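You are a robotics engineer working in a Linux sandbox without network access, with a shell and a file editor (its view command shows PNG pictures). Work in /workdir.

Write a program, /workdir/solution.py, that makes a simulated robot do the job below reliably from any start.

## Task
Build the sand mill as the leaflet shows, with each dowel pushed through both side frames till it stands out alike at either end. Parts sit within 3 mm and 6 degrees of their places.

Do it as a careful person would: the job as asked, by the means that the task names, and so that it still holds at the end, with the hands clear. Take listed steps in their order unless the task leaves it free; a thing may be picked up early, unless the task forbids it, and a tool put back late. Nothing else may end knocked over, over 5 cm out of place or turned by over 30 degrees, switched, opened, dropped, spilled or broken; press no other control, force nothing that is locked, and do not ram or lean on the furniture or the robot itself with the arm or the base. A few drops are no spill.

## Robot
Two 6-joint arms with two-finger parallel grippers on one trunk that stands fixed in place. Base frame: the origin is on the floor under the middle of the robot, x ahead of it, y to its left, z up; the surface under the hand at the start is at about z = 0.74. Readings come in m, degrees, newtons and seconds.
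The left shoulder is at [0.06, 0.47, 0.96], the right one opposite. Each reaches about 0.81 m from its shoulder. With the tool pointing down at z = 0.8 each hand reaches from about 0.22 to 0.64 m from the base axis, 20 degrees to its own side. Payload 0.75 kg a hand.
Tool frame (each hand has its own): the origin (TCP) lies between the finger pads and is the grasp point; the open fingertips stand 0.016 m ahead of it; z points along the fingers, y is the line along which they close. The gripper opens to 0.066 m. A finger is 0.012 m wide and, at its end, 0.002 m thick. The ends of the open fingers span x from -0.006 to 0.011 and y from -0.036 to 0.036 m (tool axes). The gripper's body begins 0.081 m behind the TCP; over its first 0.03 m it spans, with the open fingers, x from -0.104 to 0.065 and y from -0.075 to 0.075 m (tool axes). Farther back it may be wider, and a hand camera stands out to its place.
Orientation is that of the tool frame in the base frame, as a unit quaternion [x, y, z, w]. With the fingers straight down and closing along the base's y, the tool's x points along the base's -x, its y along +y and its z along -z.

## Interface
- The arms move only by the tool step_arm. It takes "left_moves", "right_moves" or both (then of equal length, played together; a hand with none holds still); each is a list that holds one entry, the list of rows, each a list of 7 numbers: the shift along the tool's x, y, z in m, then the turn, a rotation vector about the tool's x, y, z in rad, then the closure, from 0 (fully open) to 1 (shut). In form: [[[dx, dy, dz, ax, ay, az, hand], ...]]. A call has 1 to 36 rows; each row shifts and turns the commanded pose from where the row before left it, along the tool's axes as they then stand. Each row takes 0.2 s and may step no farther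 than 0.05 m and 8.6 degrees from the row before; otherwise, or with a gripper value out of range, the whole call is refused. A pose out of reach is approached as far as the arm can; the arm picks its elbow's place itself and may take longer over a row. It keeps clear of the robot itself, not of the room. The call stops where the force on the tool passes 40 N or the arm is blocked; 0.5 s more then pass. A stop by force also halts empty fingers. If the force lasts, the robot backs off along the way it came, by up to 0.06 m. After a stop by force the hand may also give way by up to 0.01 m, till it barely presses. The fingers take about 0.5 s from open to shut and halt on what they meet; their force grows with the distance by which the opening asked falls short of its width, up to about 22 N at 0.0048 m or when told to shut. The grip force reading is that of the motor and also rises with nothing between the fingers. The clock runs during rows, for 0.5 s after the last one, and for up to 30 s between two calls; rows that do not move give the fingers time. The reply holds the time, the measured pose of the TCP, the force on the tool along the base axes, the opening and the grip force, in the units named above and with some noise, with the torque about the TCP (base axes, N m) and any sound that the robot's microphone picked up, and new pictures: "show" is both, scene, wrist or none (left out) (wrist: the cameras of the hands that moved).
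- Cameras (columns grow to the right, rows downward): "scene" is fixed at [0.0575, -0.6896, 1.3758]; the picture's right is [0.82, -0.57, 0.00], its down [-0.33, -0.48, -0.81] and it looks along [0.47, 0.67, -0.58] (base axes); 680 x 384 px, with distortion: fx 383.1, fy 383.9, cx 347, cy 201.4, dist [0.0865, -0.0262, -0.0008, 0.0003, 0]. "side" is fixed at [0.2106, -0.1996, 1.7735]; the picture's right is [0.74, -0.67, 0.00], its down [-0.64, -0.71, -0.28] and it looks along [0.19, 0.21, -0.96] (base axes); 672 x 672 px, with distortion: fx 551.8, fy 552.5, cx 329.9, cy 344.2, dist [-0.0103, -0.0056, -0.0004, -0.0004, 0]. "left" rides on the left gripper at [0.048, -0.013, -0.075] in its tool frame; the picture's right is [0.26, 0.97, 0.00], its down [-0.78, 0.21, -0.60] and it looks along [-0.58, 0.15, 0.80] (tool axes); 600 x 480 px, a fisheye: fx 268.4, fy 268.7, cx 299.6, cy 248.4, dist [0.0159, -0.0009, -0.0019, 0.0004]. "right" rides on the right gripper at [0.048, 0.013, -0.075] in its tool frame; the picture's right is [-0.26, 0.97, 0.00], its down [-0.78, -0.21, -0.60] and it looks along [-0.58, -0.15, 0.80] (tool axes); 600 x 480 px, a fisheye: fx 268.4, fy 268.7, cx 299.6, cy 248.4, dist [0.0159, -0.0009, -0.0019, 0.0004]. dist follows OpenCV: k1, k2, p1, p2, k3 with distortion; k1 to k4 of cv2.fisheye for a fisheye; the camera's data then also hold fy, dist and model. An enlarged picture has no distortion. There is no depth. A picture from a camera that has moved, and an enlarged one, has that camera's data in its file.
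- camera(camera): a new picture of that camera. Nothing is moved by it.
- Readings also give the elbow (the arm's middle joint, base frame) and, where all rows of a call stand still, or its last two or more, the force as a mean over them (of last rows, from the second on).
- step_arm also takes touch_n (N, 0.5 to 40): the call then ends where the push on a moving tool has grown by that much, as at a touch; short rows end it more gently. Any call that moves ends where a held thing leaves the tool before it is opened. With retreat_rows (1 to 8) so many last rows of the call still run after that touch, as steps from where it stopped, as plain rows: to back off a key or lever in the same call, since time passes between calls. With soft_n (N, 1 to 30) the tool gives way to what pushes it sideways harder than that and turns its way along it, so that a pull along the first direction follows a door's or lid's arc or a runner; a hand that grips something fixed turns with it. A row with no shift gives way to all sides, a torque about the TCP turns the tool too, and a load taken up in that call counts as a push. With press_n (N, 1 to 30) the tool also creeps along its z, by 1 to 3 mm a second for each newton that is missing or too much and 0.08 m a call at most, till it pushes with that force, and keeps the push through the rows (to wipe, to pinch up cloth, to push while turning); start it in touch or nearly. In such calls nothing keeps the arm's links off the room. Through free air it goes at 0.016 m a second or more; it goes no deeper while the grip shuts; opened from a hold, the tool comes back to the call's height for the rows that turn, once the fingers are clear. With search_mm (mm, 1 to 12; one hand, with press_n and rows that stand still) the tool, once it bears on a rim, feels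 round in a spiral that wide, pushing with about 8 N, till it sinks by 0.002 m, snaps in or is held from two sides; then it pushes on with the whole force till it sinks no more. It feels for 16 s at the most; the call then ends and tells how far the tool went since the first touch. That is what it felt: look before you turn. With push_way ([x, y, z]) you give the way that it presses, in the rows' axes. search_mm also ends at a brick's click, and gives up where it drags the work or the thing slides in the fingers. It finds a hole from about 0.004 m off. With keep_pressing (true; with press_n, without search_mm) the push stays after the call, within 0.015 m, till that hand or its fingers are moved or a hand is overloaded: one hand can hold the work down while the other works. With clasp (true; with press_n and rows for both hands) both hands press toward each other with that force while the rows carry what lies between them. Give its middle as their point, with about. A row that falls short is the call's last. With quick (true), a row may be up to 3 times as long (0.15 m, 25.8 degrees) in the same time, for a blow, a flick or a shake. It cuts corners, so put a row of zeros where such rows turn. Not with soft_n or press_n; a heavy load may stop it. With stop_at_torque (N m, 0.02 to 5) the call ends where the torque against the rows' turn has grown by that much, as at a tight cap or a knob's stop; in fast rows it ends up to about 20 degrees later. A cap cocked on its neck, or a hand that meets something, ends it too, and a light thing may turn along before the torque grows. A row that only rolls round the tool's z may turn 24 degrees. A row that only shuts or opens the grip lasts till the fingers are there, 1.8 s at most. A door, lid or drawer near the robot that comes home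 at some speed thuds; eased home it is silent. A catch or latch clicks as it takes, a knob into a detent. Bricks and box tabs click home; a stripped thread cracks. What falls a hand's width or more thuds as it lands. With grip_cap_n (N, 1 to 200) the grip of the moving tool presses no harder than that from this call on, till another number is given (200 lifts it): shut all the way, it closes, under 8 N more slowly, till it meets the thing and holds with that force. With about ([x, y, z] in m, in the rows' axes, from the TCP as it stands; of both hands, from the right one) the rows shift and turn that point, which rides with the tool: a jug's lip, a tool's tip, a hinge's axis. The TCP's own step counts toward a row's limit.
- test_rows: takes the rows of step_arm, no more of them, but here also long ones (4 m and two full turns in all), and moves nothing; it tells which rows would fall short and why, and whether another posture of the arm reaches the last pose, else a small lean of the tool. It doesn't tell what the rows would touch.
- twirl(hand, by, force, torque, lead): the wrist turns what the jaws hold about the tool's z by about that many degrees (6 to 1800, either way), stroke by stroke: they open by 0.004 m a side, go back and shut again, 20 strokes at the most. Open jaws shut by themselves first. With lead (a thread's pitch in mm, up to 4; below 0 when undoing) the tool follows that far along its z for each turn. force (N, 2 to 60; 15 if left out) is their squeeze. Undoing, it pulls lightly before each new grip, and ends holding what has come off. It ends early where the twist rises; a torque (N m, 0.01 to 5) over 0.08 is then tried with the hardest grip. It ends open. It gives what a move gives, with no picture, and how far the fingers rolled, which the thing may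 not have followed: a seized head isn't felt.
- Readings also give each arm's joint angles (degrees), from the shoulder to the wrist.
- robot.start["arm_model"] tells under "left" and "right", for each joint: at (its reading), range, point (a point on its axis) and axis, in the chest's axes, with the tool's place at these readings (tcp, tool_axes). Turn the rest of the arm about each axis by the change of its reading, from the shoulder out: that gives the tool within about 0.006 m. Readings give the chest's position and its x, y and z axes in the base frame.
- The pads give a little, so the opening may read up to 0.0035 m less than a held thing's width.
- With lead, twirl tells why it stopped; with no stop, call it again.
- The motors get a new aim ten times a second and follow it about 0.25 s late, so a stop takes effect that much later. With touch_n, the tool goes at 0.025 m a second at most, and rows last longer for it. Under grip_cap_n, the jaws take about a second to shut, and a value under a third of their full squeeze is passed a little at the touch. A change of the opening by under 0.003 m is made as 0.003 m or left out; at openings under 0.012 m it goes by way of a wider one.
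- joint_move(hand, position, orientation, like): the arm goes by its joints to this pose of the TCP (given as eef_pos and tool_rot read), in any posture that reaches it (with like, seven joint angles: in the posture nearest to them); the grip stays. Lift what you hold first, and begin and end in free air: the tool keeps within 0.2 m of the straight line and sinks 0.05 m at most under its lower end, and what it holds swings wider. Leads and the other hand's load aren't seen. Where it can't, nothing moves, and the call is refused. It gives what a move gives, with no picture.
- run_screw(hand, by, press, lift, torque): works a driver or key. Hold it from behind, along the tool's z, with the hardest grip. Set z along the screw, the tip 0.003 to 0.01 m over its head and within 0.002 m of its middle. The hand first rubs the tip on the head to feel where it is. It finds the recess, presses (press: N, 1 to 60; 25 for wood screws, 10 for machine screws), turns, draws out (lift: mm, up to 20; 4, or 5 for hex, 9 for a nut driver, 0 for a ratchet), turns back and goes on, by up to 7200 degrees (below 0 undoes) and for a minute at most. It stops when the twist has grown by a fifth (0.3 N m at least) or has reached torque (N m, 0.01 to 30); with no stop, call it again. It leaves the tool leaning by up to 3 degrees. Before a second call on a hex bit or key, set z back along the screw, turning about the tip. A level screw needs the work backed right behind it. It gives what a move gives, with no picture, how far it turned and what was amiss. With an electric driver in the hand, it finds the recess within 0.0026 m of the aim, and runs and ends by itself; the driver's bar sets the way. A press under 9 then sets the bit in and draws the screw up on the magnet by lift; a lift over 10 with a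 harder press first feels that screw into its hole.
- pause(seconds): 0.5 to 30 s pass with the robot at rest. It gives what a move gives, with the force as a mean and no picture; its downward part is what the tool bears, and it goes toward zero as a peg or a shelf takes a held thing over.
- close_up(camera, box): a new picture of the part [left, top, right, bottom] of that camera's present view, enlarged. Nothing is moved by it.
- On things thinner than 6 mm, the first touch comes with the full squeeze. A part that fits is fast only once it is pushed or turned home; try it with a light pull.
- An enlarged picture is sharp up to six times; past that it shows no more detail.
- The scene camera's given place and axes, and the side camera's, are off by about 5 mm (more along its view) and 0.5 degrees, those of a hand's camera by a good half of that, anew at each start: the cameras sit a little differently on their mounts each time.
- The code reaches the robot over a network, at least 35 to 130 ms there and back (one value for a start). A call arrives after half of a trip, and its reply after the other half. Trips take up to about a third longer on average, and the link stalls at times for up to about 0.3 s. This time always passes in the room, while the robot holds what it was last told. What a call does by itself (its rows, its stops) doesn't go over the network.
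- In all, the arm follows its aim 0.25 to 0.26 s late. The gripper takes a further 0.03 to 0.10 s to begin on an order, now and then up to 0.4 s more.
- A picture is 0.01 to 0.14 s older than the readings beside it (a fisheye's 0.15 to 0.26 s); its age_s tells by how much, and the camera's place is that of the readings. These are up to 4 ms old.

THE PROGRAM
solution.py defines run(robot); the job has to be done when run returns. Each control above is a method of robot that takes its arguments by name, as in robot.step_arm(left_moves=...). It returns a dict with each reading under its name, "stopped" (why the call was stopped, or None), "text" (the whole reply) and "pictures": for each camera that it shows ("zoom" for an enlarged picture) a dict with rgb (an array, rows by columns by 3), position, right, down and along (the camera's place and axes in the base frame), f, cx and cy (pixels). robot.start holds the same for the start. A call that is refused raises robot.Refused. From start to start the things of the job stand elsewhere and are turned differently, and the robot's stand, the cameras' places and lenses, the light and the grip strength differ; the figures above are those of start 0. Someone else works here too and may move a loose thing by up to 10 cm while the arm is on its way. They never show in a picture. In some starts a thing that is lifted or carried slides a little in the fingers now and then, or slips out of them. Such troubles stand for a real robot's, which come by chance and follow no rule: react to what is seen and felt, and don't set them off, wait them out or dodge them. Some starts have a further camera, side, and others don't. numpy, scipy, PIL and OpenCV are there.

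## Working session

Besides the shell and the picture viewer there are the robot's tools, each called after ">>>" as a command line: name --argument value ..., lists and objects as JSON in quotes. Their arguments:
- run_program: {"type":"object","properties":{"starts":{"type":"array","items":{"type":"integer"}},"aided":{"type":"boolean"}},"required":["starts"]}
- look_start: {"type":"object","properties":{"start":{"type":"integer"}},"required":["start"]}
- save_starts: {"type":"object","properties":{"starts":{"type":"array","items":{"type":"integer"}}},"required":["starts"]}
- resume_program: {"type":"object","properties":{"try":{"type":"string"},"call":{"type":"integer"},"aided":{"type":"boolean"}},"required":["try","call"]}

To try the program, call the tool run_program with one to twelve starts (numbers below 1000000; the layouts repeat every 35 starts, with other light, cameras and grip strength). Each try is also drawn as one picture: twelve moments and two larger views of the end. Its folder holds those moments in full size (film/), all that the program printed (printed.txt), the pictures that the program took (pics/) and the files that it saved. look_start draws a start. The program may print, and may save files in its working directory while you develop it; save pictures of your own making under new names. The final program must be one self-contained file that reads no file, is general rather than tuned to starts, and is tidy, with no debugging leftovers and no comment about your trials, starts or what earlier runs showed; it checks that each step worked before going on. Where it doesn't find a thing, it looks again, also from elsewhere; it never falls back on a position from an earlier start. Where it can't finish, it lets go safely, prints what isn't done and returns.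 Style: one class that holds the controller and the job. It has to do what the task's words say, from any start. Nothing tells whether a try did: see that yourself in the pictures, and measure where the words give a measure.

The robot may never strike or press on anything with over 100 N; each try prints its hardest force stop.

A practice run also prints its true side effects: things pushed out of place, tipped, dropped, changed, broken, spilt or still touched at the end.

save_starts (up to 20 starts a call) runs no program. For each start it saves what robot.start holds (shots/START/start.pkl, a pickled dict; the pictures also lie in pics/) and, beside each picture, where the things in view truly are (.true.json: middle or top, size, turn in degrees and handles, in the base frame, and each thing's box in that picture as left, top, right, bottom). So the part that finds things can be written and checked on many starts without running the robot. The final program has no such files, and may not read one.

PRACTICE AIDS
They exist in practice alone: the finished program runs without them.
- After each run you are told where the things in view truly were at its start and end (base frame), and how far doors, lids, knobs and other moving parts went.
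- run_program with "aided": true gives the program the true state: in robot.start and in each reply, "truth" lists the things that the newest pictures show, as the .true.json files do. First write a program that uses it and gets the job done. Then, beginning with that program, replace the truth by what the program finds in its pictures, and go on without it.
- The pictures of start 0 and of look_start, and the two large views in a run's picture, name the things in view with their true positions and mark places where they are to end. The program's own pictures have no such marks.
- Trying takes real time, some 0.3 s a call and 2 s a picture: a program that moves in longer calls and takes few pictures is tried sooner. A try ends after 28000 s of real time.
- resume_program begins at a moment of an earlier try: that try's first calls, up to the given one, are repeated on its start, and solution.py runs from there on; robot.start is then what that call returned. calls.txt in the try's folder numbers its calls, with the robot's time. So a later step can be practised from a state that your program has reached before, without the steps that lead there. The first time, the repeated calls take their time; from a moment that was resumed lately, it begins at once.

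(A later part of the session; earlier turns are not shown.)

```bash
cd /workdir && grep -E "FED|braced|ENTERED|SETBACK|TRUTH|\] (pin|resume|nudge|recover|withdraw)" runs/067_start98/log.txt | awk '/\] pin dowel 3/{f=1} f' | cut -c1-190 | sed -n '1,4p;12,60p' | awk 'NR<8 || NR%2==0 || /SETBACK|TRUTH|nudge|resume/'
```

```text
[738 1193s] pin dowel 3 low pin
[793 1287s]    braced [-0.4 -0.3 -0.3 -0.1  0.   0.3] lean [np.float64(0.1), np.float64(0.0)]
[807 1301s]    ENTERED 0.29864980104369404 71.65431182103403 [-0.1 -0.1] [392.7 130.4 -29.2]
[810 1304s]    FED 0 0 left 63.0 d [-0.1 -68.0 0.8] [-0.3 -0.3] w None l [0.1 0.2] b [392.2 130.1 -29.1] s [0.0 -0.0 0.0 -0.0 -0.1 0.2] [-0.1 0.1 0.0 0.1 0.0 -0.4] up -0.1 tip -0.2
[834 1336s]    FED 0 0 left 35.7 d [0.1 -40.7 0.6] [-0.2 0.0] w None l [0.1 0.1] b [392.6 130.5 -28.9] s [0.1 -0.1 -0.1 -0.4 -0.1 0.5] [-0.0 0.3 -0.1 -0.0 -0.1 -0.1] up 0.1 tip -0.0
[837 1340s]    FED 0 0 left 32.3 d [0.2 -37.3 0.5] [-0.1 -0.0] w None l [0.3 0.2] b [392.5 130.3 -28.9] s [0.1 -0.1 0.0 -0.1 -0.1 0.1] [-0.0 0.2 -0.0 -0.1 -0.2 -0.1] up 0.2 tip 0.0
[840 1344s]    FED 0 0 left 29.0 d [0.2 -34.0 0.4] [-0.2 0.0] w None l [0.2 0.3] b [392.8 130.3 -29.0] s [0.2 -0.1 -0.0 -0.1 -0.1 0.1] [-0.0 0.2 0.0 -0.1 -0.3 -0.1] up 0.3 tip 0.0
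[843 1348s]    FED 0 0 left 26.6 d [0.0 -31.6 0.6] [-0.0 0.2] w None l [0.3 0.4] b [392.6 130.4 -29.0] s [0.1 -0.1 -0.1 -0.4 0.0 0.4] [-0.0 0.2 0.1 -0.2 -0.4 -0.0] up 0.2 tip 0.0
[849 1356s]    FED 0 0 left 21.3 d [0.3 -26.3 0.6] [-0.3 0.3] w None l [0.3 0.3] b [392.5 130.3 -29.0] s [0.3 -0.1 0.0 -0.1 -0.2 0.5] [-0.1 0.2 0.1 -0.3 -0.4 0.1] up 0.3 tip 0.0
[855 1365s]    FED 0 1 left 18.4 d [-0.1 -23.4 0.3] [-0.3 -0.1] w None l [0.2 0.4] b [392.5 130.3 -28.9] s [0.3 -0.1 0.0 -0.0 -0.1 0.2] [-0.2 0.2 0.1 0.0 -0.0 -0.3] up 0.2 tip 0.0
[865 1378s]    FED 0 0 left 18.9 d [0.0 -23.9 0.4] [-0.1 -0.1] w None l [0.2 0.4] b [392.5 130.4 -29.0] s [-0.0 0.0 -0.0 -0.0 0.1 0.1] [0.0 0.0 0.1 0.2 -0.3 -0.1] up 0.2 tip 0.0
[871 1386s]    FED 0 0 left 11.6 d [-2.0 -16.6 -2.8] [0.1 0.3] w None l [0.3 0.3] b [392.6 130.3 -28.9] s [0.0 -0.0 -0.0 -0.2 -0.0 0.1] [0.0 0.1 0.2 -0.3 -0.0 0.1] up 0.3 tip 0.1
[877 1394s]    FED 0 0 left 1.7 d [-3.2 -6.7 -3.2] [-0.3 0.1] w None l [0.3 0.4] b [392.8 130.2 -28.9] s [-0.1 -0.0 0.0 0.2 0.1 0.0] [-0.2 0.2 0.1 0.3 -0.1 -0.5] up 0.1 tip -0.1
[883 1402s]    FED 1 0 left 8.4 d [-2.3 -13.4 -3.5] [-0.5 -0.3] w None l [0.3 0.4] b [392.2 130.2 -29.1] s [-0.0 -0.0 0.1 0.4 0.0 -0.0] [-0.1 0.2 0.1 -0.3 -0.1 -0.0] up 0.4 tip 0.1
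[889 1410s]    FED 3 0 left 3.0 d [-1.6 -8.0 -2.5] [0.2 -0.5] w None l [1.0 1.1] b [392.6 130.2 -28.7] s [0.0 -0.0 -0.0 -0.3 0.0 0.4] [-0.3 0.2 -0.0 -0.2 -0.1 0.1] up -0.4 tip -0.0
[895 1418s]    FED 5 2 left 15.1 d [0.7 -20.1 1.5] [0.6 -1.4] w None l [1.5 1.5] b [393.2 129.6 -26.8] s [0.2 -0.1 0.1 0.1 -0.0 0.3] [-0.8 0.3 -0.0 0.1 -0.4 -0.3] up 0.3 tip 0.2
[905 1430s]    FED 7 1 left 16.4 d [0.4 -21.4 1.1] [0.7 -0.7] w None l [2.0 2.1] b [393.7 129.2 -25.6] s [0.2 0.1 0.1 0.3 -0.0 -0.1] [-0.6 0.3 0.1 -0.3 -0.4 0.1] up 0.2 tip 0.0
[915 1443s]    FED 9 0 left 17.0 d [1.2 -22.0 2.0] [0.1 -0.4] w None l [2.2 2.3] b [394.7 128.7 -24.2] s [0.1 0.0 -0.1 -0.4 0.0 0.6] [-0.5 0.3 -0.2 -0.1 -0.1 -0.0] up 0.5 tip 0.2
[921 1451s]    FED 11 2 left 17.3 d [-1.7 -22.3 -2.4] [0.1 -1.3] w None l [3.5 2.9] b [394.4 126.5 -22.4] s [0.5 -0.0 0.2 0.2 -0.1 0.3] [-0.8 0.7 -0.4 -0.0 -0.2 -0.2] up 0.8 tip 0.4
[931 1464s]    FED 13 1 left 20.1 d [-1.4 -25.1 -1.4] [-0.6 -2.2] w None l [3.9 2.2] b [395.7 123.4 -19.0] s [0.2 -0.2 0.3 0.8 -0.2 -0.4] [-0.7 0.4 -0.2 -0.4 -0.2 0.0] up -1.9 tip -0.1
[934 1468s] SETBACK ("the dowel 3 doesn't go home",) ['assemble', 'g', 'g', 'pin', 'g', 'push_home'] 
[935 1471s] withdraw right
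[959 1508s] TRUTH frame [ 1. 24. 78.] t0 frame [ -0. -26.  78.] t0 wheel [-24.  -1.  53.] wheel [26. -1. 93.] dowel [-24.  -0.  54.] dowel [26.  1. 94.] dowel [-74.  -1. 151.]  deck [  0.  -
[974 1521s] nudge dowel 3
[985 1544s]    braced [-1.7 -0.3  0.1  0.1 -0.2  0.2] lean [np.float64(0.3), np.float64(0.3)]
[1004 1562s] TRUTH frame [ 1. 25. 78.] t0 frame [ -0. -26.  78.] t0 wheel [-24.  -1.  53.] wheel [26. -1. 93.] dowel [-24.  -0.  54.] dowel [26.  1. 94.] dowel [-74.  -1. 151.]  deck [  0.  
[1004 1562s] pin dowel 4 high pin
[1069 1663s]    ENTERED 0.43394519185679387 71.5594664290734 [0.1 0.2] [397.7 119.8 -15.3]
[1075 1671s]    FED 0 0 left 58.5 d [-0.0 -63.5 0.1] [-0.0 0.6] w None l [0.2 0.1] b [397.6 119.9 -15.3] s [0.1 -0.1 -0.0 -0.2 -0.1 0.3] [-0.0 0.4 -0.0 -0.1 -0.1 0.1] up 0.3 tip 0.0
[1081 1679s]    FED 0 0 left 52.6 d [0.3 -57.6 0.8] [0.2 0.5] w None l [0.3 0.1] b [397.7 119.8 -15.4] s [0.1 -0.1 0.1 0.3 0.1 -0.3] [-0.1 0.5 -0.1 -0.1 -0.0 0.1] up 0.3 tip 0.1
[1087 1687s]    FED 0 0 left 44.8 d [-0.0 -49.8 0.1] [0.1 0.4] w None l [0.4 0.2] b [397.6 119.9 -15.4] s [0.0 -0.1 -0.0 -0.0 0.1 0.1] [-0.1 0.5 -0.2 0.1 -0.1 -0.2] up 0.0 tip 0.1
[1093 1694s]    FED 0 0 left 37.1 d [-0.4 -42.1 -0.1] [0.0 0.2] w None l [0.4 0.2] b [397.7 119.8 -15.5] s [0.1 -0.1 -0.0 -0.1 -0.0 0.2] [-0.2 0.5 0.0 0.1 -0.3 -0.1] up 0.1 tip 0.0
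```

```bash
cd /workdir && grep -n -B22 -A3 "SETBACK" runs/067_start91/log.txt | cut -c1-170; grep -E "TRUTH|\] (brace|nudge|gauge|pin|axle|seat|recover) |braced" runs/067_start96/log.txt | sed -E 's/TRUTH//; s/ +/ /g' | cut -c1-230 | sed -n '8,60p'
```

```text
363-[101 199s]    advance 14.0 -> 17.8 aside 0.5 [2.4, 5.1, -1.8]
364-[102 200s]    advance 14.8 -> 13.5 aside 0.3 [-2.9, -3.3, 0.3]
365-[103 202s]    advance 8.5 -> 6.3 aside 1.7 [0.1, -0.5, 0.1]
366-[104 203s]    advance 0.0 -> 0.0 aside 1.0 [-2.0, -5.8, 0.8]
367-[104 203s] press right
368-[106 206s]    -> right tcp [318.83 107.39 780.27] open 1.9 F [1.8, 2.4, -0.7] grip 30.8
369-[107 206s]   m146 p34 r base: True  sh 0.65/0.39 n 166 sur 2 [ 0.1  0.9  0.  -0.1  0.1  0.1]
370-[107 206s]   m147 p34 r tray: True  sh 0.52/0.11 n 76 sur 0 [ 0.2  0.   0.1 -0.3 -0.2  0.1]
371-[108 206s]   m148 p35 l base: True  sh 0.90/0.86 n 199 sur 1 [-0.1 -0.   0.3  0.   0.   0. ]
372-[108 206s]   m149 p35 l tray: True  sh 0.76/0.57 n 144 sur 1 [-0.1 -0.1  0.1  0.4  0.  -0. ]
373-[108 206s] let_go right base
374-[111 210s]   m150 p36 l base: True  sh 0.90/0.87 n 226 sur 0 [-0.1 -0.1  0.1 -0.   0.   0. ]
375-[111 210s]   m151 p36 l tray: True  sh 0.81/0.60 n 164 sur 1 [-0.1 -0.  -0.6  0.2  0.2 -0. ]
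376-[112 210s]   m152 p37 lz tray: True  sh 0.76/0.36 n 171 sur 3 [-0.2  0.3 -0.1  0.1 -0.2  0. ]
377-[112 210s] check_seat tray
378-[112 210s] examine tray
379-[113 210s]   m153 p38 l base: True  sh 0.87/0.79 n 222 sur 0 [-0.  -0.1  0.1  0.   0.   0. ]
380-[113 210s]   m154 p38 l tray: True  sh 0.80/0.61 n 164 sur 1 [ 0.1 -0.2 -0.   0.   0.1  0. ]
381-[114 210s]   m155 p39 r base: True  sh 0.73/0.66 n 196 sur 2 [-0.5 -0.2  0.2 -0.1  0.1 -0. ]
382-[114 210s]   m156 p39 r tray: True WIDE sh 0.72/0.57 n 135 sur 8 [ 1.7  1.  -2.2 -4.4 -1.4 -1.3]
383-[114 210s]    vague [('tray', np.float64(0.65))]
384-[114 210s] SAVED 114_seat
385:[114 210s] SETBACK ("the tray doesn't sit in its place",) ['assemble', 'g', 'g', 'seat', 'g', 'check_seat'] 
386-[114 210s] recover False
387-[115 212s] withdraw left
388-[115 212s] withdraw right
[303 486s] recover False
[372 627s] frame [ -0. -25. 78.] t0 frame [ 0. 25. 78.] t0
[372 627s] axle dowel 4 low axle yellow
[523 860s] brace right dowel 4
[531 868s] braced [ 0.1 0.9 -0.2 -0.1 0.1 -0.1] lean [np.float64(0.1), np.float64(-0.1)]
[549 886s] frame [ 0. -26. 78.] t0 frame [ 1. 25. 78.] t0 wheel [-23. -3. 54.] dowel [-24. 0. 54.]
[556 892s] frame [ 0. -26. 78.] t0 frame [ 1. 25. 78.] t0 wheel [-23. -3. 53.] dowel [-24. 0. 54.]
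[556 892s] axle dowel 3 high axle red
[696 1093s] brace right dowel 3
[704 1102s] braced [ 0.6 -0.1 -0.1 0.2 0. 0. ] lean [np.float64(0.2), np.float64(-0.1)]
[725 1123s] frame [ -1. -25. 78.] t0 frame [ 0. 25. 78.] t0 wheel [-24. -2. 53.] wheel [26. -1. 94.] dowel [-25. 0. 54.] dowel [26. 0. 94.]
[732 1130s] frame [ -1. -26. 78.] t0 frame [ 0. 25. 78.] t0 wheel [-24. -2. 53.] wheel [26. -1. 93.] dowel [-25. 0. 54.] dowel [26. 0. 94.]
[732 1130s] seat deck 27 ['frame 1', 'frame 2'] base
[747 1169s] recover False
[765 1203s] frame [ -1. -30. 78.] t3 frame [-0. 26. 78.] t1 wheel [-25. -4. 53.] wheel [25. -7. 93.] dowel [-24. -3. 54.] dowel [26. -5. 94.]
[765 1203s] brace right
[773 1213s] braced [ 0.3 -1.6 0.1 0.1 0.1 0.1] lean [np.float64(-2.8), np.float64(0.9)]
[778 1216s] frame [ -0. -28. 78.] t2 frame [-0. 27. 78.] t1 wheel [-25. -4. 53.] wheel [26. -4. 93.] dowel [-24. -2. 54.] dowel [25. -3. 94.]
[778 1216s] brace right
[787 1228s] braced [-0.9 1.9 -0.1 0.1 -0.1 0. ] lean [np.float64(-1.3), np.float64(-0.4)]
[792 1231s] frame [ -1. -25. 78.] t0 frame [-0. 26. 78.] t1 wheel [-24. -2. 53.] wheel [26. -1. 93.] dowel [-24. -3. 54.] dowel [26. 0. 94.]
[792 1231s] gauge dowel 4
[803 1244s] nudge dowel 4
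[807 1258s] brace left dowel 4
[816 1274s] braced [-0.1 -1.8 -0.7 0. -0. -0.2] lean [np.float64(-0.9), np.float64(-0.1)]
[859 1304s] frame [ 0. -27. 78.] t1 frame [-0. 23. 78.] t1 wheel [-24. -2. 53.] wheel [26. -1. 93.] dowel [-23. -5. 54.] dowel [26. -1. 94.]
[859 1304s] brace left
[867 1314s] braced [-0.3 0.7 -0. -0.2 0.2 0. ] lean [np.float64(0.5), np.float64(0.4)]
[872 1318s] frame [ -0. -26. 78.] t0 frame [ 1. 24. 78.] t0 wheel [-24. -2. 53.] wheel [27. 0. 93.] dowel [-24. -4. 54.] dowel [27. 0. 94.]
[872 1318s] gauge dowel 4
[881 1325s] nudge dowel 4
[883 1328s] brace left dowel 4
[891 1338s] braced [ 0.5 -0.5 -1.1 -0.1 0.1 -0.1] lean [np.float64(0.6), np.float64(0.3)]
[934 1369s] frame [ 1. -26. 78.] t1 frame [ 0. 23. 78.] t1 wheel [-24. -3. 53.] wheel [27. -1. 93.] dowel [-23. -5. 54.] dowel [27. -0. 94.]
[934 1369s] brace left
[942 1378s] braced [ 1.4 1. -1.8 -0.3 0.2 -0.1] lean [np.float64(0.8), np.float64(0.4)]
[947 1382s] frame [ 0. -25. 78.] t1 frame [ 0. 24. 78.] t1 wheel [-24. -2. 53.] wheel [27. -0. 93.] dowel [-23. -5. 54.] dowel [26. 1. 94.]
[947 1382s] gauge dowel 4
[957 1392s] nudge dowel 4
[959 1395s] brace left dowel 4
[968 1407s] braced [-0.6 -0.3 -2.4 0.1 0.1 -0.2] lean [np.float64(1.0), np.float64(0.5)]
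[1009 1435s] frame [ -0. -25. 78.] t1 frame [ 1. 24. 78.] t1 wheel [-24. -3. 53.] wheel [27. -1. 93.] dowel [-24. -5. 54.] dowel [26. 0. 94.]
[1009 1435s] gauge dowel 4
[1017 1444s] nudge dowel 4
[1018 1445s] brace left dowel 4
[1027 1459s] braced [-1. -0. -0.9 -0. 0.1 0. ] lean [np.float64(1.2), np.float64(0.4)]
[1068 1486s] frame [ -0. -26. 78.] t1 frame [-0. 23. 78.] t1 wheel [-25. 1. 53.] wheel [25. -1. 93.] dowel [-24. -1. 54.] dowel [25. -1. 94.]
[1068 1486s] seat deck 27 ['frame 1', 'frame 2'] base
[1115 1561s] frame [ -0. -26. 78.] t1 frame [-0. 23. 78.] t1 wheel [-25. 1. 53.] wheel [26. -0. 93.] dowel [-24. -1. 54.] dowel [26. -0. 94.] deck [ 0. -2. 143.]
[1115 1561s] pin dowel 2 low pin
[1167 1641s] brace right deck
[1176 1655s] braced [-1. -0.5 0.5 0.2 0.2 0. ] lean [np.float64(0.5), np.float64(0.5)]
[1235 1722s] frame [ 0. -25. 78.] t0 frame [ 1. 25. 78.] t0 wheel [-23. -0. 53.] wheel [26. 1. 93.] dowel [-23. -1. 54.] dowel [26. 1. 94.] dowel [-74. 4. 152.] deck [ 0. -1. 143.]
```

```bash
cd /workdir && cat src/f_sight.py; grep -E "dowel 3: " runs/067_start98/log.txt | awk -F'[][ ]' '$2>=850 && $2<=893' | cut -c1-140
```

```text
    # ------------------------------------------------------------ looking

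    def arm_shapes(self, hand):
        """The fingers, the palm and the links of an arm, each with its pose."""
        stand = self.place(hand + " stand")
        turns, elbow = chain(self.q[hand] + self.offsets[hand])[:2]
        return hand_shapes(hand, self.place(hand), self.opening[hand]) + [
            (LINK, stand @ pose(elbow, turns[2])), (LINK, stand @ pose(turn=turns[1]))]

    def screens(self, hand, camera, but=()):
        """All that may hide something from a hand's camera at that pose."""
        back, own = inv(camera), self.local[hand + " camera"]
        bodies = [(FINGERS[s]["solids"], inv(own) @ shift(y=s * self.opening[hand] / 2), 2 * MM) for s in (1, -1)]
        bodies += [(form["solids"], back @ T, 2 * MM) for form, T in self.arm_shapes(OTHER[hand])]
        return bodies + [(SHAPES[kind]["solids"], back @ self.place(name), 0.3 * MM)
                         for name, kind in self.kind.items() if name not in but]

    def develop(self, hand, picture):
        tone = tones(picture["rgb"])
        if hand not in self.table_tone:
            self.table_tone[hand] = table_tone(picture, tone, self.place(hand + " camera"))
        exposure = np.float32([0, 0, 0 if picture.get("model") == "fisheye" else 0.2])
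        return dict(picture, hand=hand, tone=tone - self.table_tone[hand] + exposure)

    def slip(self, name, mm, degrees):
        """The spread of a held part's motion between the pads, in its own axes."""
        change = adjoint(inv(self.local[name]) @ shift(3.5, 0, 11))
        return change @ spread(mm * np.array([1, 0.2, 1]), degrees * np.array([0.5, 1, 0.5])) @ change.T

    def jolt(self, name):
        """The spread of a part's pose after a slip or a knock."""
        if self.parent[name] in HANDS:
            return self.slip(name, 7, 10)
        if name in self.frames and name in self.fitted:
            return 9 * np.outer(LEANING, LEANING)
        if self.parent[name] is not None:
            return spread(2, 2)
        roll = np.r_[np.cross(Y, self.place(name)[2, :3]) * 0.028, Y] * 15 * DEG * (self.kind[name] in WHEELS)
        return self.upright(self.place(name), (6, 6, 0.3), (0.2, 0.2, 5)) + np.outer(roll, roll)

    def give(self, name):
        """The spread by which a held dowel may lift and tip the frames that it leads through, and the deck with them."""
        if name not in (*self.frames, "deck") or not {*map(self.held, HANDS)} & {*self.dowels} & {*self.fitted}:
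            return np.zeros((6, 6))
        change = adjoint(inv(self.place(name)) @ self.place("base"))
        return change @ spread((0.1, 0, 1.5), (0, 0.6, 0)) @ change.T

    def match(self, picture, name):
        """Measures a part in a picture just taken. True if it is there, False if not, None if out of sight."""
        camera, form = picture["hand"] + " camera", SHAPES[self.kind[name]]
        guess, doubt = inv(self.place(camera)) @ self.place(name), self.doubt(name, camera) + MODEL_ERROR + self.give(name)
        screens = self.screens(picture["hand"], self.place(camera), but=[name])
        found = self.last_fit = refit(picture, form, guess, doubt, self.jolt(name), screens)
        if found is None:
            return None
        if found["share"] < (0.3 if np.trace(doubt[:3, :3]) < (8 * MM) ** 2 else 0.55):
            return False
        if found["surprise"] > 25:
            if name in self.fitted or found["share"] < 0.7 or found["weakest"] < 0.35 or found["count"] < 100:
                return False
            self.loosen(name, spread(3, 3))
        if found["jolted"]:
            self.loosen(name, self.jolt(name))
        self.absorb(name, camera, found)
        return True

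    def absorb(self, name, camera, found):
        """Takes a fit into the filter, blurred by what the models may be off; a large step is taken in two."""
        sight, change = np.r_[inv(found["pose"])[:3, 3] - found["middle"], 0, 0, 0], adjoint(pose(found["middle"]))
        error = change @ (spread(0.1, 0.1) + 0.003 ** 2 * np.outer(sight, sight)) @ change.T + self.give(name)
        blur = np.linalg.inv(np.eye(6) + found["matrix"] @ error)
        for weight in (0.03, 1):
            step = log(inv(self.place(name)) @ self.place(camera) @ found["pose"])
            if weight == 1 or norm(step[3:]) > 1.5 * DEG:
                self.learn(self.rates(name, camera), weight * blur @ found["matrix"],
                           weight * blur @ (found["vector"] + found["matrix"] @ step))

    def look(self, hand, *names, close=False, at=None):
        """Measures parts with a hand's camera, and tells for each what match does.
        Then it looks closer at each of them, or at all around one point."""
        for arm in HANDS:
            self.loosen(arm, spread(0.1, 0.03))
        whole = self.develop(hand, self.robot.camera(camera=hand)["pictures"][hand])
        seen = [self.match(whole, name) for name in names]
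        found = [name for name, there in zip(names, seen) if there]
        for name in found if close else ():
            self.look_closer(hand, apply(self.place(name), SHAPES[self.kind[name]]["points"]), [name])
        if at is not None and found:
            self.look_closer(hand, at + 0.03 * np.vstack([np.eye(3), -np.eye(3)]), found)
        return seen

    def look_closer(self, hand, points, names):
        """Measures parts in an enlarged picture of these points, unless they are large enough as they are."""
        lens, points = self.lens[hand], apply(inv(self.place(hand + " camera")), points)
        pixels = project(lens, points[in_view(lens, points)])
        if len(pixels) < 4 or np.ptp(pixels, axis=0).max() > 260:
            return
        half = max(np.ptp(pixels, axis=0).max() / 2 + 12, 60)
        middle = np.clip((pixels.min(0) + pixels.max(0)) / 2, half, np.array(lens["rgb"].shape[1::-1]) - half - 1)
        box = [int(v) for v in (*(middle - half), *(middle + half))]
        picture = self.develop(hand, self.robot.close_up(camera=hand, box=box)["pictures"]["zoom"])
        for name in names:
            self.match(picture, name)

    def insight(self, hand, tool, name):
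        """How much a picture from that pose of the tool would tell about a part."""
        camera = tool @ self.local[hand + " camera"]
        seen = marks(self.lens[hand], SHAPES[self.kind[name]], inv(camera) @ self.place(name),
                     self.screens(hand, camera, but=[name]), 200)
        if seen is None:
            return 0.0
        matrix = seen["rate"].T @ seen["rate"] / max(1, len(seen["rate"]) / 40)
        return 0.5 * np.linalg.slogdet(np.eye(6) + spread(1, 1) @ np.linalg.solve(np.eye(6) + matrix @ MODEL_ERROR, matrix))[1]

    def viewpoints(self, hand, focus, names, keep_clear=()):
        """Postures from which a hand's camera shows these parts well, the best first; with no parts, new ones from afar."""
        ranges = ((-180, 10, -180, 180), (180, 85, 180, 280)) if names else ((-180, 0, -180, 280), (180, 50, 180, 400))
        azimuth, tilt, roll, distance = self.dice.uniform(*ranges, (1500, 4)).T
        eye = self.local[hand + " camera"][:3, 3] / MM
        tools = pose(focus) @ pointing(azimuth, tilt, roll) @ shift(0.15 * distance - eye[0], -eye[1], -distance - eye[2])
        if names:
            tools[0] = self.place(hand)
        q = self.joints(hand, tools)
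        cost = strain(q) + 0.3 * np.abs(np.abs(q - self.q[hand]).max(1) - (0 if names else 1.2))
        some = np.argsort(cost)[:min(300, np.isfinite(cost).sum())]
        if len(some):
            some = some[self.gaps(hand, q[some], self.obstacles(hand, more=keep_clear)) > CLEARANCE][:40]
        gain = [sum(self.insight(hand, tools[k], name) for name in names) for k in some]
        return q[some[np.argsort(cost[some] - gain)]]
[851 1361s]   m1063 p350 l dowel 3: True  sh 0.49/0.32 n 73 sur 0 [ 0.1 -0.2  0.1 -0.1  0.  -0.1]
[852 1361s]   m1068 p351 r dowel 3: True  sh 0.84/0.57 n 71 sur 1 [-0.1 -0.1 -0.2 -0.1  0.   0.1]
[854 1365s]   m1073 p352 l dowel 3: True  sh 0.47/0.32 n 74 sur 0 [-0.  -0.  -0.  -0.1 -0.   0. ]
[855 1365s]   m1078 p353 r dowel 3: True  sh 0.88/0.58 n 62 sur 0 [ 0.   0.1  0.   0.   0.  -0. ]
[857 1369s]   m1083 p354 l dowel 3: True  sh 0.48/0.35 n 72 sur 0 [-0.1  0.  -0.2  0.2  0.  -0. ]
[858 1369s]   m1088 p355 r dowel 3: True  sh 0.92/0.72 n 62 sur 0 [ 0.1  0.2 -0.  -0.  -0.  -0.2]
[860 1373s]   m1093 p356 l dowel 3: True WIDE sh 0.63/0.55 n 61 sur 0 [ 1.8  0.5 -0.6 -0.8  0.  -2.3]
[861 1373s]   m1098 p357 r dowel 3: True  sh 0.92/0.77 n 72 sur 2 [-1.8 -0.7  0.4  0.6 -0.   2.4]
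[864 1378s]   m1103 p358 l dowel 3: True  sh 0.51/0.33 n 72 sur 0 [-0.1  0.1  0.  -0.2 -0.   0.2]
[865 1378s]   m1108 p359 r dowel 3: True  sh 0.89/0.59 n 72 sur 0 [ 0.1  0.1  0.1  0.   0.  -0. ]
[867 1382s]   m1113 p360 l dowel 3: True  sh 0.41/0.31 n 68 sur 0 [-0.   0.  -0.   0.3  0.  -0.1]
[868 1382s]   m1118 p361 r dowel 3: True  sh 0.94/0.80 n 58 sur 0 [ 0.1  0.2 -0.   0.  -0.  -0.2]
[870 1386s]   m1123 p362 l dowel 3: True WIDE sh 0.65/0.43 n 47 sur 0 [-1.2 -1.1 -4.  -0.3  0.  -1.2]
[871 1386s]   m1128 p363 r dowel 3: True  sh 0.93/0.66 n 44 sur 5 [-1.   0.   1.2  0.3 -0.1  1.2]
[873 1390s]   m1133 p364 l dowel 3: True  sh 0.61/0.33 n 46 sur 1 [-0.6  0.4 -0.  -0.3  0.   0.8]
[874 1390s]   m1138 p365 r dowel 3: True  sh 0.96/0.88 n 24 sur 11 [-0.2 -1.  -0.5 -0.   0.1 -0.5]
[876 1394s]   m1143 p366 l dowel 3: True  sh 0.61/0.24 n 47 sur 0 [-0.2  0.2  0.2  0.3  0.   0.2]
[877 1394s]   m1148 p367 r dowel 3: True  sh 0.86/0.54 n 21 sur 1 [ 0.2  0.2  0.1 -0.2  0.2 -0.4]
[879 1398s]   m1153 p368 l dowel 3: True  sh 0.65/0.34 n 47 sur 1 [-0.4  0.2 -0.  -0.7  0.   0.8]
[880 1398s]   m1158 p369 r dowel 3: True WIDE sh 0.93/0.87 n 22 sur 0 [-0.5  2.5 -0.6 -0.8  0.1  0.5]
[882 1402s]   m1163 p370 l dowel 3: True WIDE sh 0.75/0.50 n 39 sur 1 [ 1.7 -8.2  0.1  1.  -0.4 -1.9]
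[883 1402s]   m1168 p371 r dowel 3: True  sh 0.93/0.74 n 21 sur 0 [-1.1 -0.6  0.4  0.2  0.4  0.8]
[885 1406s]   m1173 p372 l dowel 3: True  sh 0.62/0.24 n 44 sur 8 [ 1.1 -1.1 -0.7 -0.1 -0.1 -1.9]
[886 1406s]   m1178 p373 r dowel 3: True  sh 0.88/0.53 n 35 sur 24 [ 0.   0.9  1.3  0.3 -0.1  1.6]
[888 1410s]   m1183 p374 l dowel 3: True  sh 0.56/0.24 n 41 sur 3 [ 0.6 -0.7 -0.3 -0.8 -0.  -0.7]
[889 1410s]   m1188 p375 r dowel 3: True  sh 0.87/0.39 n 37 sur 2 [-0.5 -0.6  0.4  0.4  0.   1. ]
[891 1414s]   m1193 p376 l dowel 3: True  sh 0.68/0.31 n 41 sur 1 [-0.4  0.5 -0.   0.4  0.   0.3]
[892 1414s]   m1198 p377 r dowel 3: True WIDE sh 0.93/0.85 n 37 sur 3 [ 1.3 -0.8  1.  10.2  0.2 -8.4]
```

```bash
cd /workdir && export OMP_NUM_THREADS=1 OPENBLAS_NUM_THREADS=1 && python3 dev/show.py 067:98 1088,1093,1098,1118,1123,1128 3 420; sed -n '/^def fit(/,$p' src/c_vision.py | head -120
```

```text
def fit(picture, form, T, doubt, bodies=(), seed=0, rounds=3):
    """Lays a part onto a picture, from a guess T (camera's axes) with covariance doubt (part's axes).

    Gives the pose, its squared distance from the guess in deviations, the share of edge samples that were found
    (of all, and of those that fix the worst-found direction), their number and middle, and what they alone say
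    about a small motion from that pose (information matrix and vector).
    Blur may shift all edges outward or inward alike; that shift is fitted too."""
    dice = np.random.default_rng(seed)
    guess, prior = T, np.linalg.inv(doubt)
    root = np.linalg.cholesky(doubt)
    for turn in range(rounds):
        seen = marks(picture, form, T, bodies, 250 if turn < rounds - 1 else 600)
        if seen is None:
            return None
        sway = np.linalg.norm(seen["rate"] @ root, axis=1)
        reach = int(np.clip(3 * np.percentile(sway, 80) + 3, 5, 110))
        score, offset = edge_scores(picture, seen, reach)
        step = best_step(seen, score, root, dice) if reach > 6 else np.zeros(6)
        rate, index, drift, bias = seen["rate"], np.arange(len(score)), log(inv(guess) @ T), 0.0
        for width in (2.5, 1.8, 1.3, 1.0, 0.8, 0.7):
            miss = offset - bias - (rate @ step)[:, None]
            pull = score * np.exp(-0.5 * np.minimum((miss / width) ** 2, 50))
            at = pull.argmax(1)
            weight = pull[index, at] * seen["weight"]
            weight = weight / (0.5 ** 2 * max(1, weight.sum() / 40))
            common = weight / (weight.sum() + 1 / 0.3 ** 2)
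            weighted = (rate - common @ rate).T * weight
            matrix, vector = weighted @ rate, weighted @ offset[index, at]
            step = np.linalg.solve(matrix + prior, vector - prior @ drift)
            bias = common @ (offset[index, at] - rate @ step)
        T = T @ exp(step)
        root = np.linalg.cholesky(np.linalg.inv(prior + matrix * 0.003 * 20 ** turn))
    found = score[index, at] * (np.abs(offset[index, at] - bias - rate @ step) < 1.2)
    drift = log(inv(guess) @ T)
    hoped, got = ((rate.T * w * seen["weight"]) @ rate + np.linalg.inv(spread(0.7, 1.5)) for w in (1, found))
    return {"pose": T, "surprise": drift @ prior @ drift, "share": np.average(found, weights=seen["weight"]),
            "weakest": np.linalg.eigvals(np.linalg.solve(hoped, got)).real.min(), "count": len(found),
            "middle": seen["point"].mean(0), "matrix": matrix, "vector": vector - matrix @ step, "jolted": False}


def refit(picture, form, T, doubt, jolt, bodies):
    """Like fit; where the result is poor, it looks farther afield and takes what is clearly better."""
    def merit(found):
        return found["share"] + 0.5 * found["weakest"] - min(found["surprise"], 60) / 150

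    near = fit(picture, form, T, doubt, bodies)
    if near is None or (near["share"] > 0.6 and near["weakest"] > 0.35 and near["surprise"] < 25):
        return near
    far = max(filter(None, (fit(picture, form, T, doubt + jolt, bodies, seed) for seed in range(3))), key=merit, default=near)
    margin = 0.06 + 1.2 / np.sqrt(min(near["count"], far["count"])) * (near["surprise"] < 25)
    return dict(far, jolted=True) if far["share"] > 0.5 and merit(far) > merit(near) + margin else near


def table_tone(picture, tone, camera):
    """The commonest colour among the pixels that look onto the table, the dark gripper aside."""
    grid = np.stack(np.meshgrid(np.linspace(0.27, 0.65, 60), np.linspace(-0.5, 0.5, 120), TABLE_TOP), -1).reshape(-1, 3)
    points = apply(inv(camera), grid)
    column, row = project(picture, points[in_view(picture, points)]).T.astype(int)
    samples = tone[row, column]
    samples = samples[samples[:, 2] > np.percentile(samples[:, 2], 90) - 0.6]
    some = samples[::max(1, len(samples) // 200)]
    close = norm((samples - some[:, None]) / [0.04, 0.04, 0.15]) < 1
    return samples[close[close.sum(1).argmax()]].mean(0)
```

View /workdir/tmp/a.png

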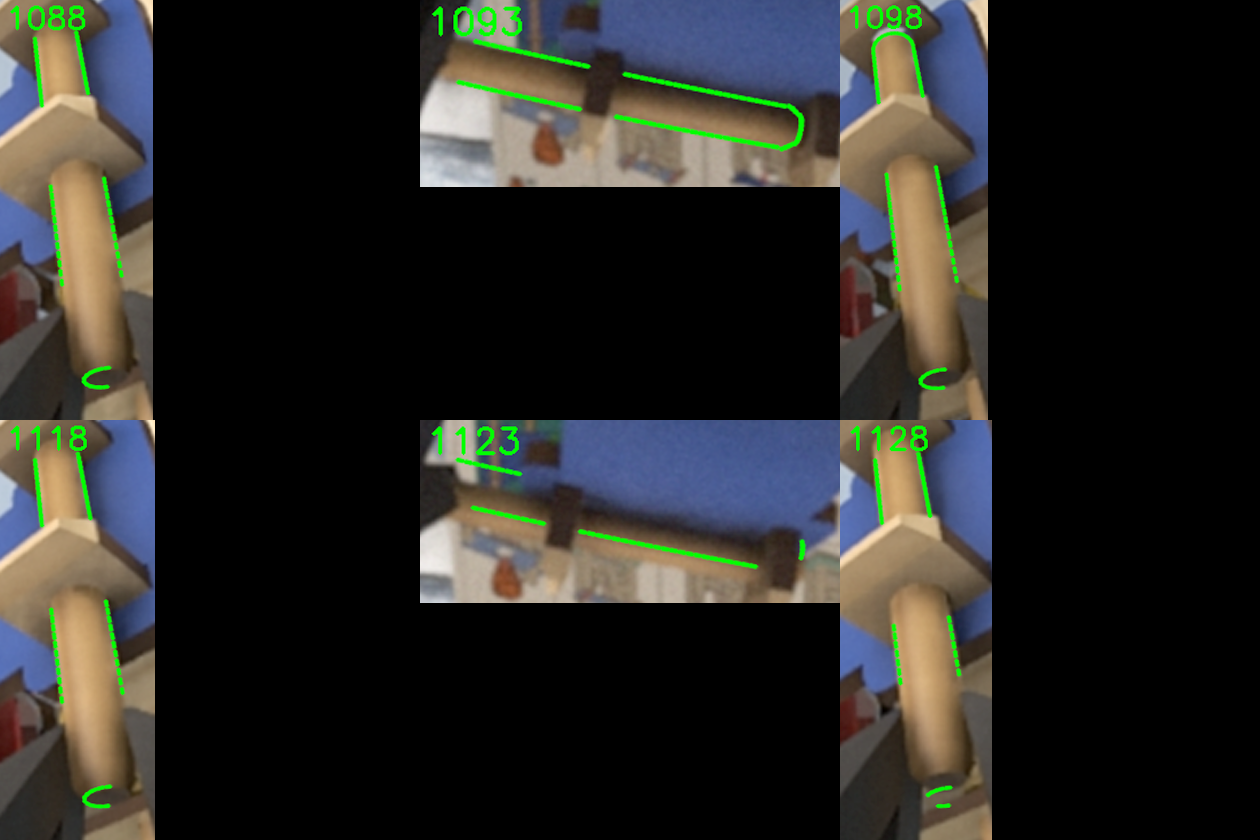

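```bash
cd /workdir && grep -E "nudge left|TRUTH|\] nudge|trim" runs/067_start96/log.txt | awk -F'[][ ]' '$2>=803 && $2<=1068' | sed -E 's/np.float64//g; s/([0-9]\.[0-9])[0-9]+/\1/g; s/ +/ /g' | cut -c1-150 | awk 'NR<16 || NR>40'; grep -E "nudge left" runs/067_start9[1-578]/log.txt | sed -E 's/.*start(..).log.txt:\[([0-9]+) [0-9]+s\] +nudge left (-?[0-9]+\.[0-9]).*/\1:\3/' | tr '\n' ' '
```

```text
[803 1244s] nudge dowel 4
[823 1280s] trim right [-11.9 -0.1 -7.9 0. -0.3 -0.3] -> [ 0.1 -1.2 -0.4 0. 0.2 0.1]
[823 1280s] nudge left 2.9 [-3.1 -1.2 -2.8 0. 0.2 0.1] lean [(-0.9), (-0.1)] [-0.9, -1.5, 1.5]
[826 1282s] nudge left 2.9 [-1.9 -0.8 0.9 -0.1 -0.2 0.1] lean [(-0.6), (0.1)] [-2.8, -4.3, 1.1]
[829 1284s] nudge left 2.8 [-2.6 -0.4 1.8 -0. -0.4 0.4] lean [(-0.3), (0.2)] [-3.2, -5.0, 1.0]
[832 1286s] nudge left 2.8 [-2.2 -0.6 1.1 -0. -0.4 0.3] lean [(-0.0), (0.3)] [-1.9, -5.2, -0.2]
[835 1288s] nudge left 3.1 [-2.5 -0.4 1.9 0.1 -0.5 0.5] lean [(0.1), (0.3)] [-3.5, -5.4, 1.2]
[838 1290s] nudge left 3.0 [-2.4 -1. 1.5 0.1 -0.4 0.3] lean [(0.4), (0.4)] [-0.9, -3.4, -1.3]
[841 1292s] nudge left 3.0 [-2.3 -0.6 1.3 0.1 -0.5 0.3] lean [(0.5), (0.5)] [-2.4, -5.7, 0.5]
[844 1294s] nudge left 3.1 [-2.7 -0.2 1.9 -0.1 -0.4 0.6] lean [(0.9), (0.7)] [-2.2, -4.5, 1.4]
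[847 1295s] nudge left 3.2 [-2.5 -1.5 1.7 0.3 -0.4 0.1] lean [(1.0), (0.8)] [-2.7, -4.6, -0.2]
[850 1297s] nudge left 3.0 [-1.9 0.1 0.8 -0.3 -0.2 0.2] lean [(1.6), (1.3)] [-0.6, -3.9, 0.5]
[859 1304s] TRUTH frame [ 0. -27. 78.] t1 frame [-0. 23. 78.] t1 wheel [-24. -2. 53.] wheel [26. -1. 93.] dowel [-23. -5. 54.] dowel [26. -1. 94.]
[872 1318s] TRUTH frame [ -0. -26. 78.] t0 frame [ 1. 24. 78.] t0 wheel [-24. -2. 53.] wheel [27. 0. 93.] dowel [-24. -4. 54.] dowel [27. 0. 94.]
[881 1325s] nudge dowel 4
[1009 1435s] TRUTH frame [ -0. -25. 78.] t1 frame [ 1. 24. 78.] t1 wheel [-24. -3. 53.] wheel [27. -1. 93.] dowel [-24. -5. 54.] dowel [26. 0. 94.]
[1017 1444s] nudge dowel 4
[1032 1462s] trim right [-10.8 1.1 -8.1 -0.2 -0. -0.2] -> [-0.6 0.1 0.7 -0. -0.1 -0. ]
[1032 1462s] nudge left 3.1 [-3.8 0.1 -1.7 -0. -0.1 -0. ] lean [(1.4), (0.3)] [-2.6, -2.3, 1.4]
[1035 1464s] nudge left 2.9 [-1.9 1.6 0.7 0.1 -0.2 0.3] lean [(0.3), (0.2)] [-1.8, -4.8, 0.3]
[1038 1466s] nudge left 2.7 [-1.6 1.9 0.2 -0.2 -0.3 0.4] lean [(0.4), (0.2)] [-1.8, -4.1, -1.3]
[1041 1468s] nudge left 2.8 [-1.5 1.5 0. -0.1 -0.2 0.1] lean [(0.5), (0.4)] [-2.5, -4.7, 0.8]
[1044 1470s] nudge left 2.8 [-2.1 1.6 1.1 -0.3 -0.5 0.4] lean [(0.7), (0.6)] [-3.3, -6.1, 1.0]
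[1047 1472s] nudge left 2.8 [-1.9 0.5 0.8 0.1 -0.4 -0.2] lean [(0.8), (0.7)] [-1.5, -4.8, 1.6]
[1050 1474s] nudge left 2.8 [-1.6 1.5 0.3 -0.3 -0.2 0.3] lean [(1.1), (0.9)] [-2.2, -5.3, 0.9]
[1053 1476s] nudge left 2.8 [-2. 1.9 0.8 -0.3 -0.4 0.4] lean [(1.4), (1.2)] [-2.1, -3.8, 0.4]
[1056 1478s] nudge left 2.8 [-1.8 1.4 0.5 -0.1 -0.5 0.4] lean [(1.5), (1.3)] [-2.0, -4.9, 0.2]
[1059 1480s] nudge left 0.7 [-1.6 -0.4 0.1 0.1 -0. 0. ] lean [(1.7), (1.4)] [-1.4, -1.8, 0.9]
[1068 1486s] TRUTH frame [ -0. -26. 78.] t1 frame [-0. 23. 78.] t1 wheel [-25. 1. 53.] wheel [25. -1. 93.] dowel [-24. -1. 54.] dowel [25. -1. 94.]
91:6.2 91:0.7 91:-0.6 91:5.1 91:-0.4 91:1.7 91:-0.1 92:4.6 92:1.1 92:-0.4 92:5.4 92:-0.1 93:4.4 93:-0.7 93:3.9 93:0.5 94:5.5 94:-0.3 94:5.5 94:0.6 94:2.1 94:-0.8 95:5.9 95:0.5 95:4.2 95:0.5 97:5.1 97:0.1 97:5.0 97:1.0 97:-0.4 97:3.6 97:1.0 97:0.4 97:3.1 97:-0.4 97:1.8 97:-0.2 98:15.1 98:8.6 98:-1.1 98:5.2 98:1.6 98:0.2 
```

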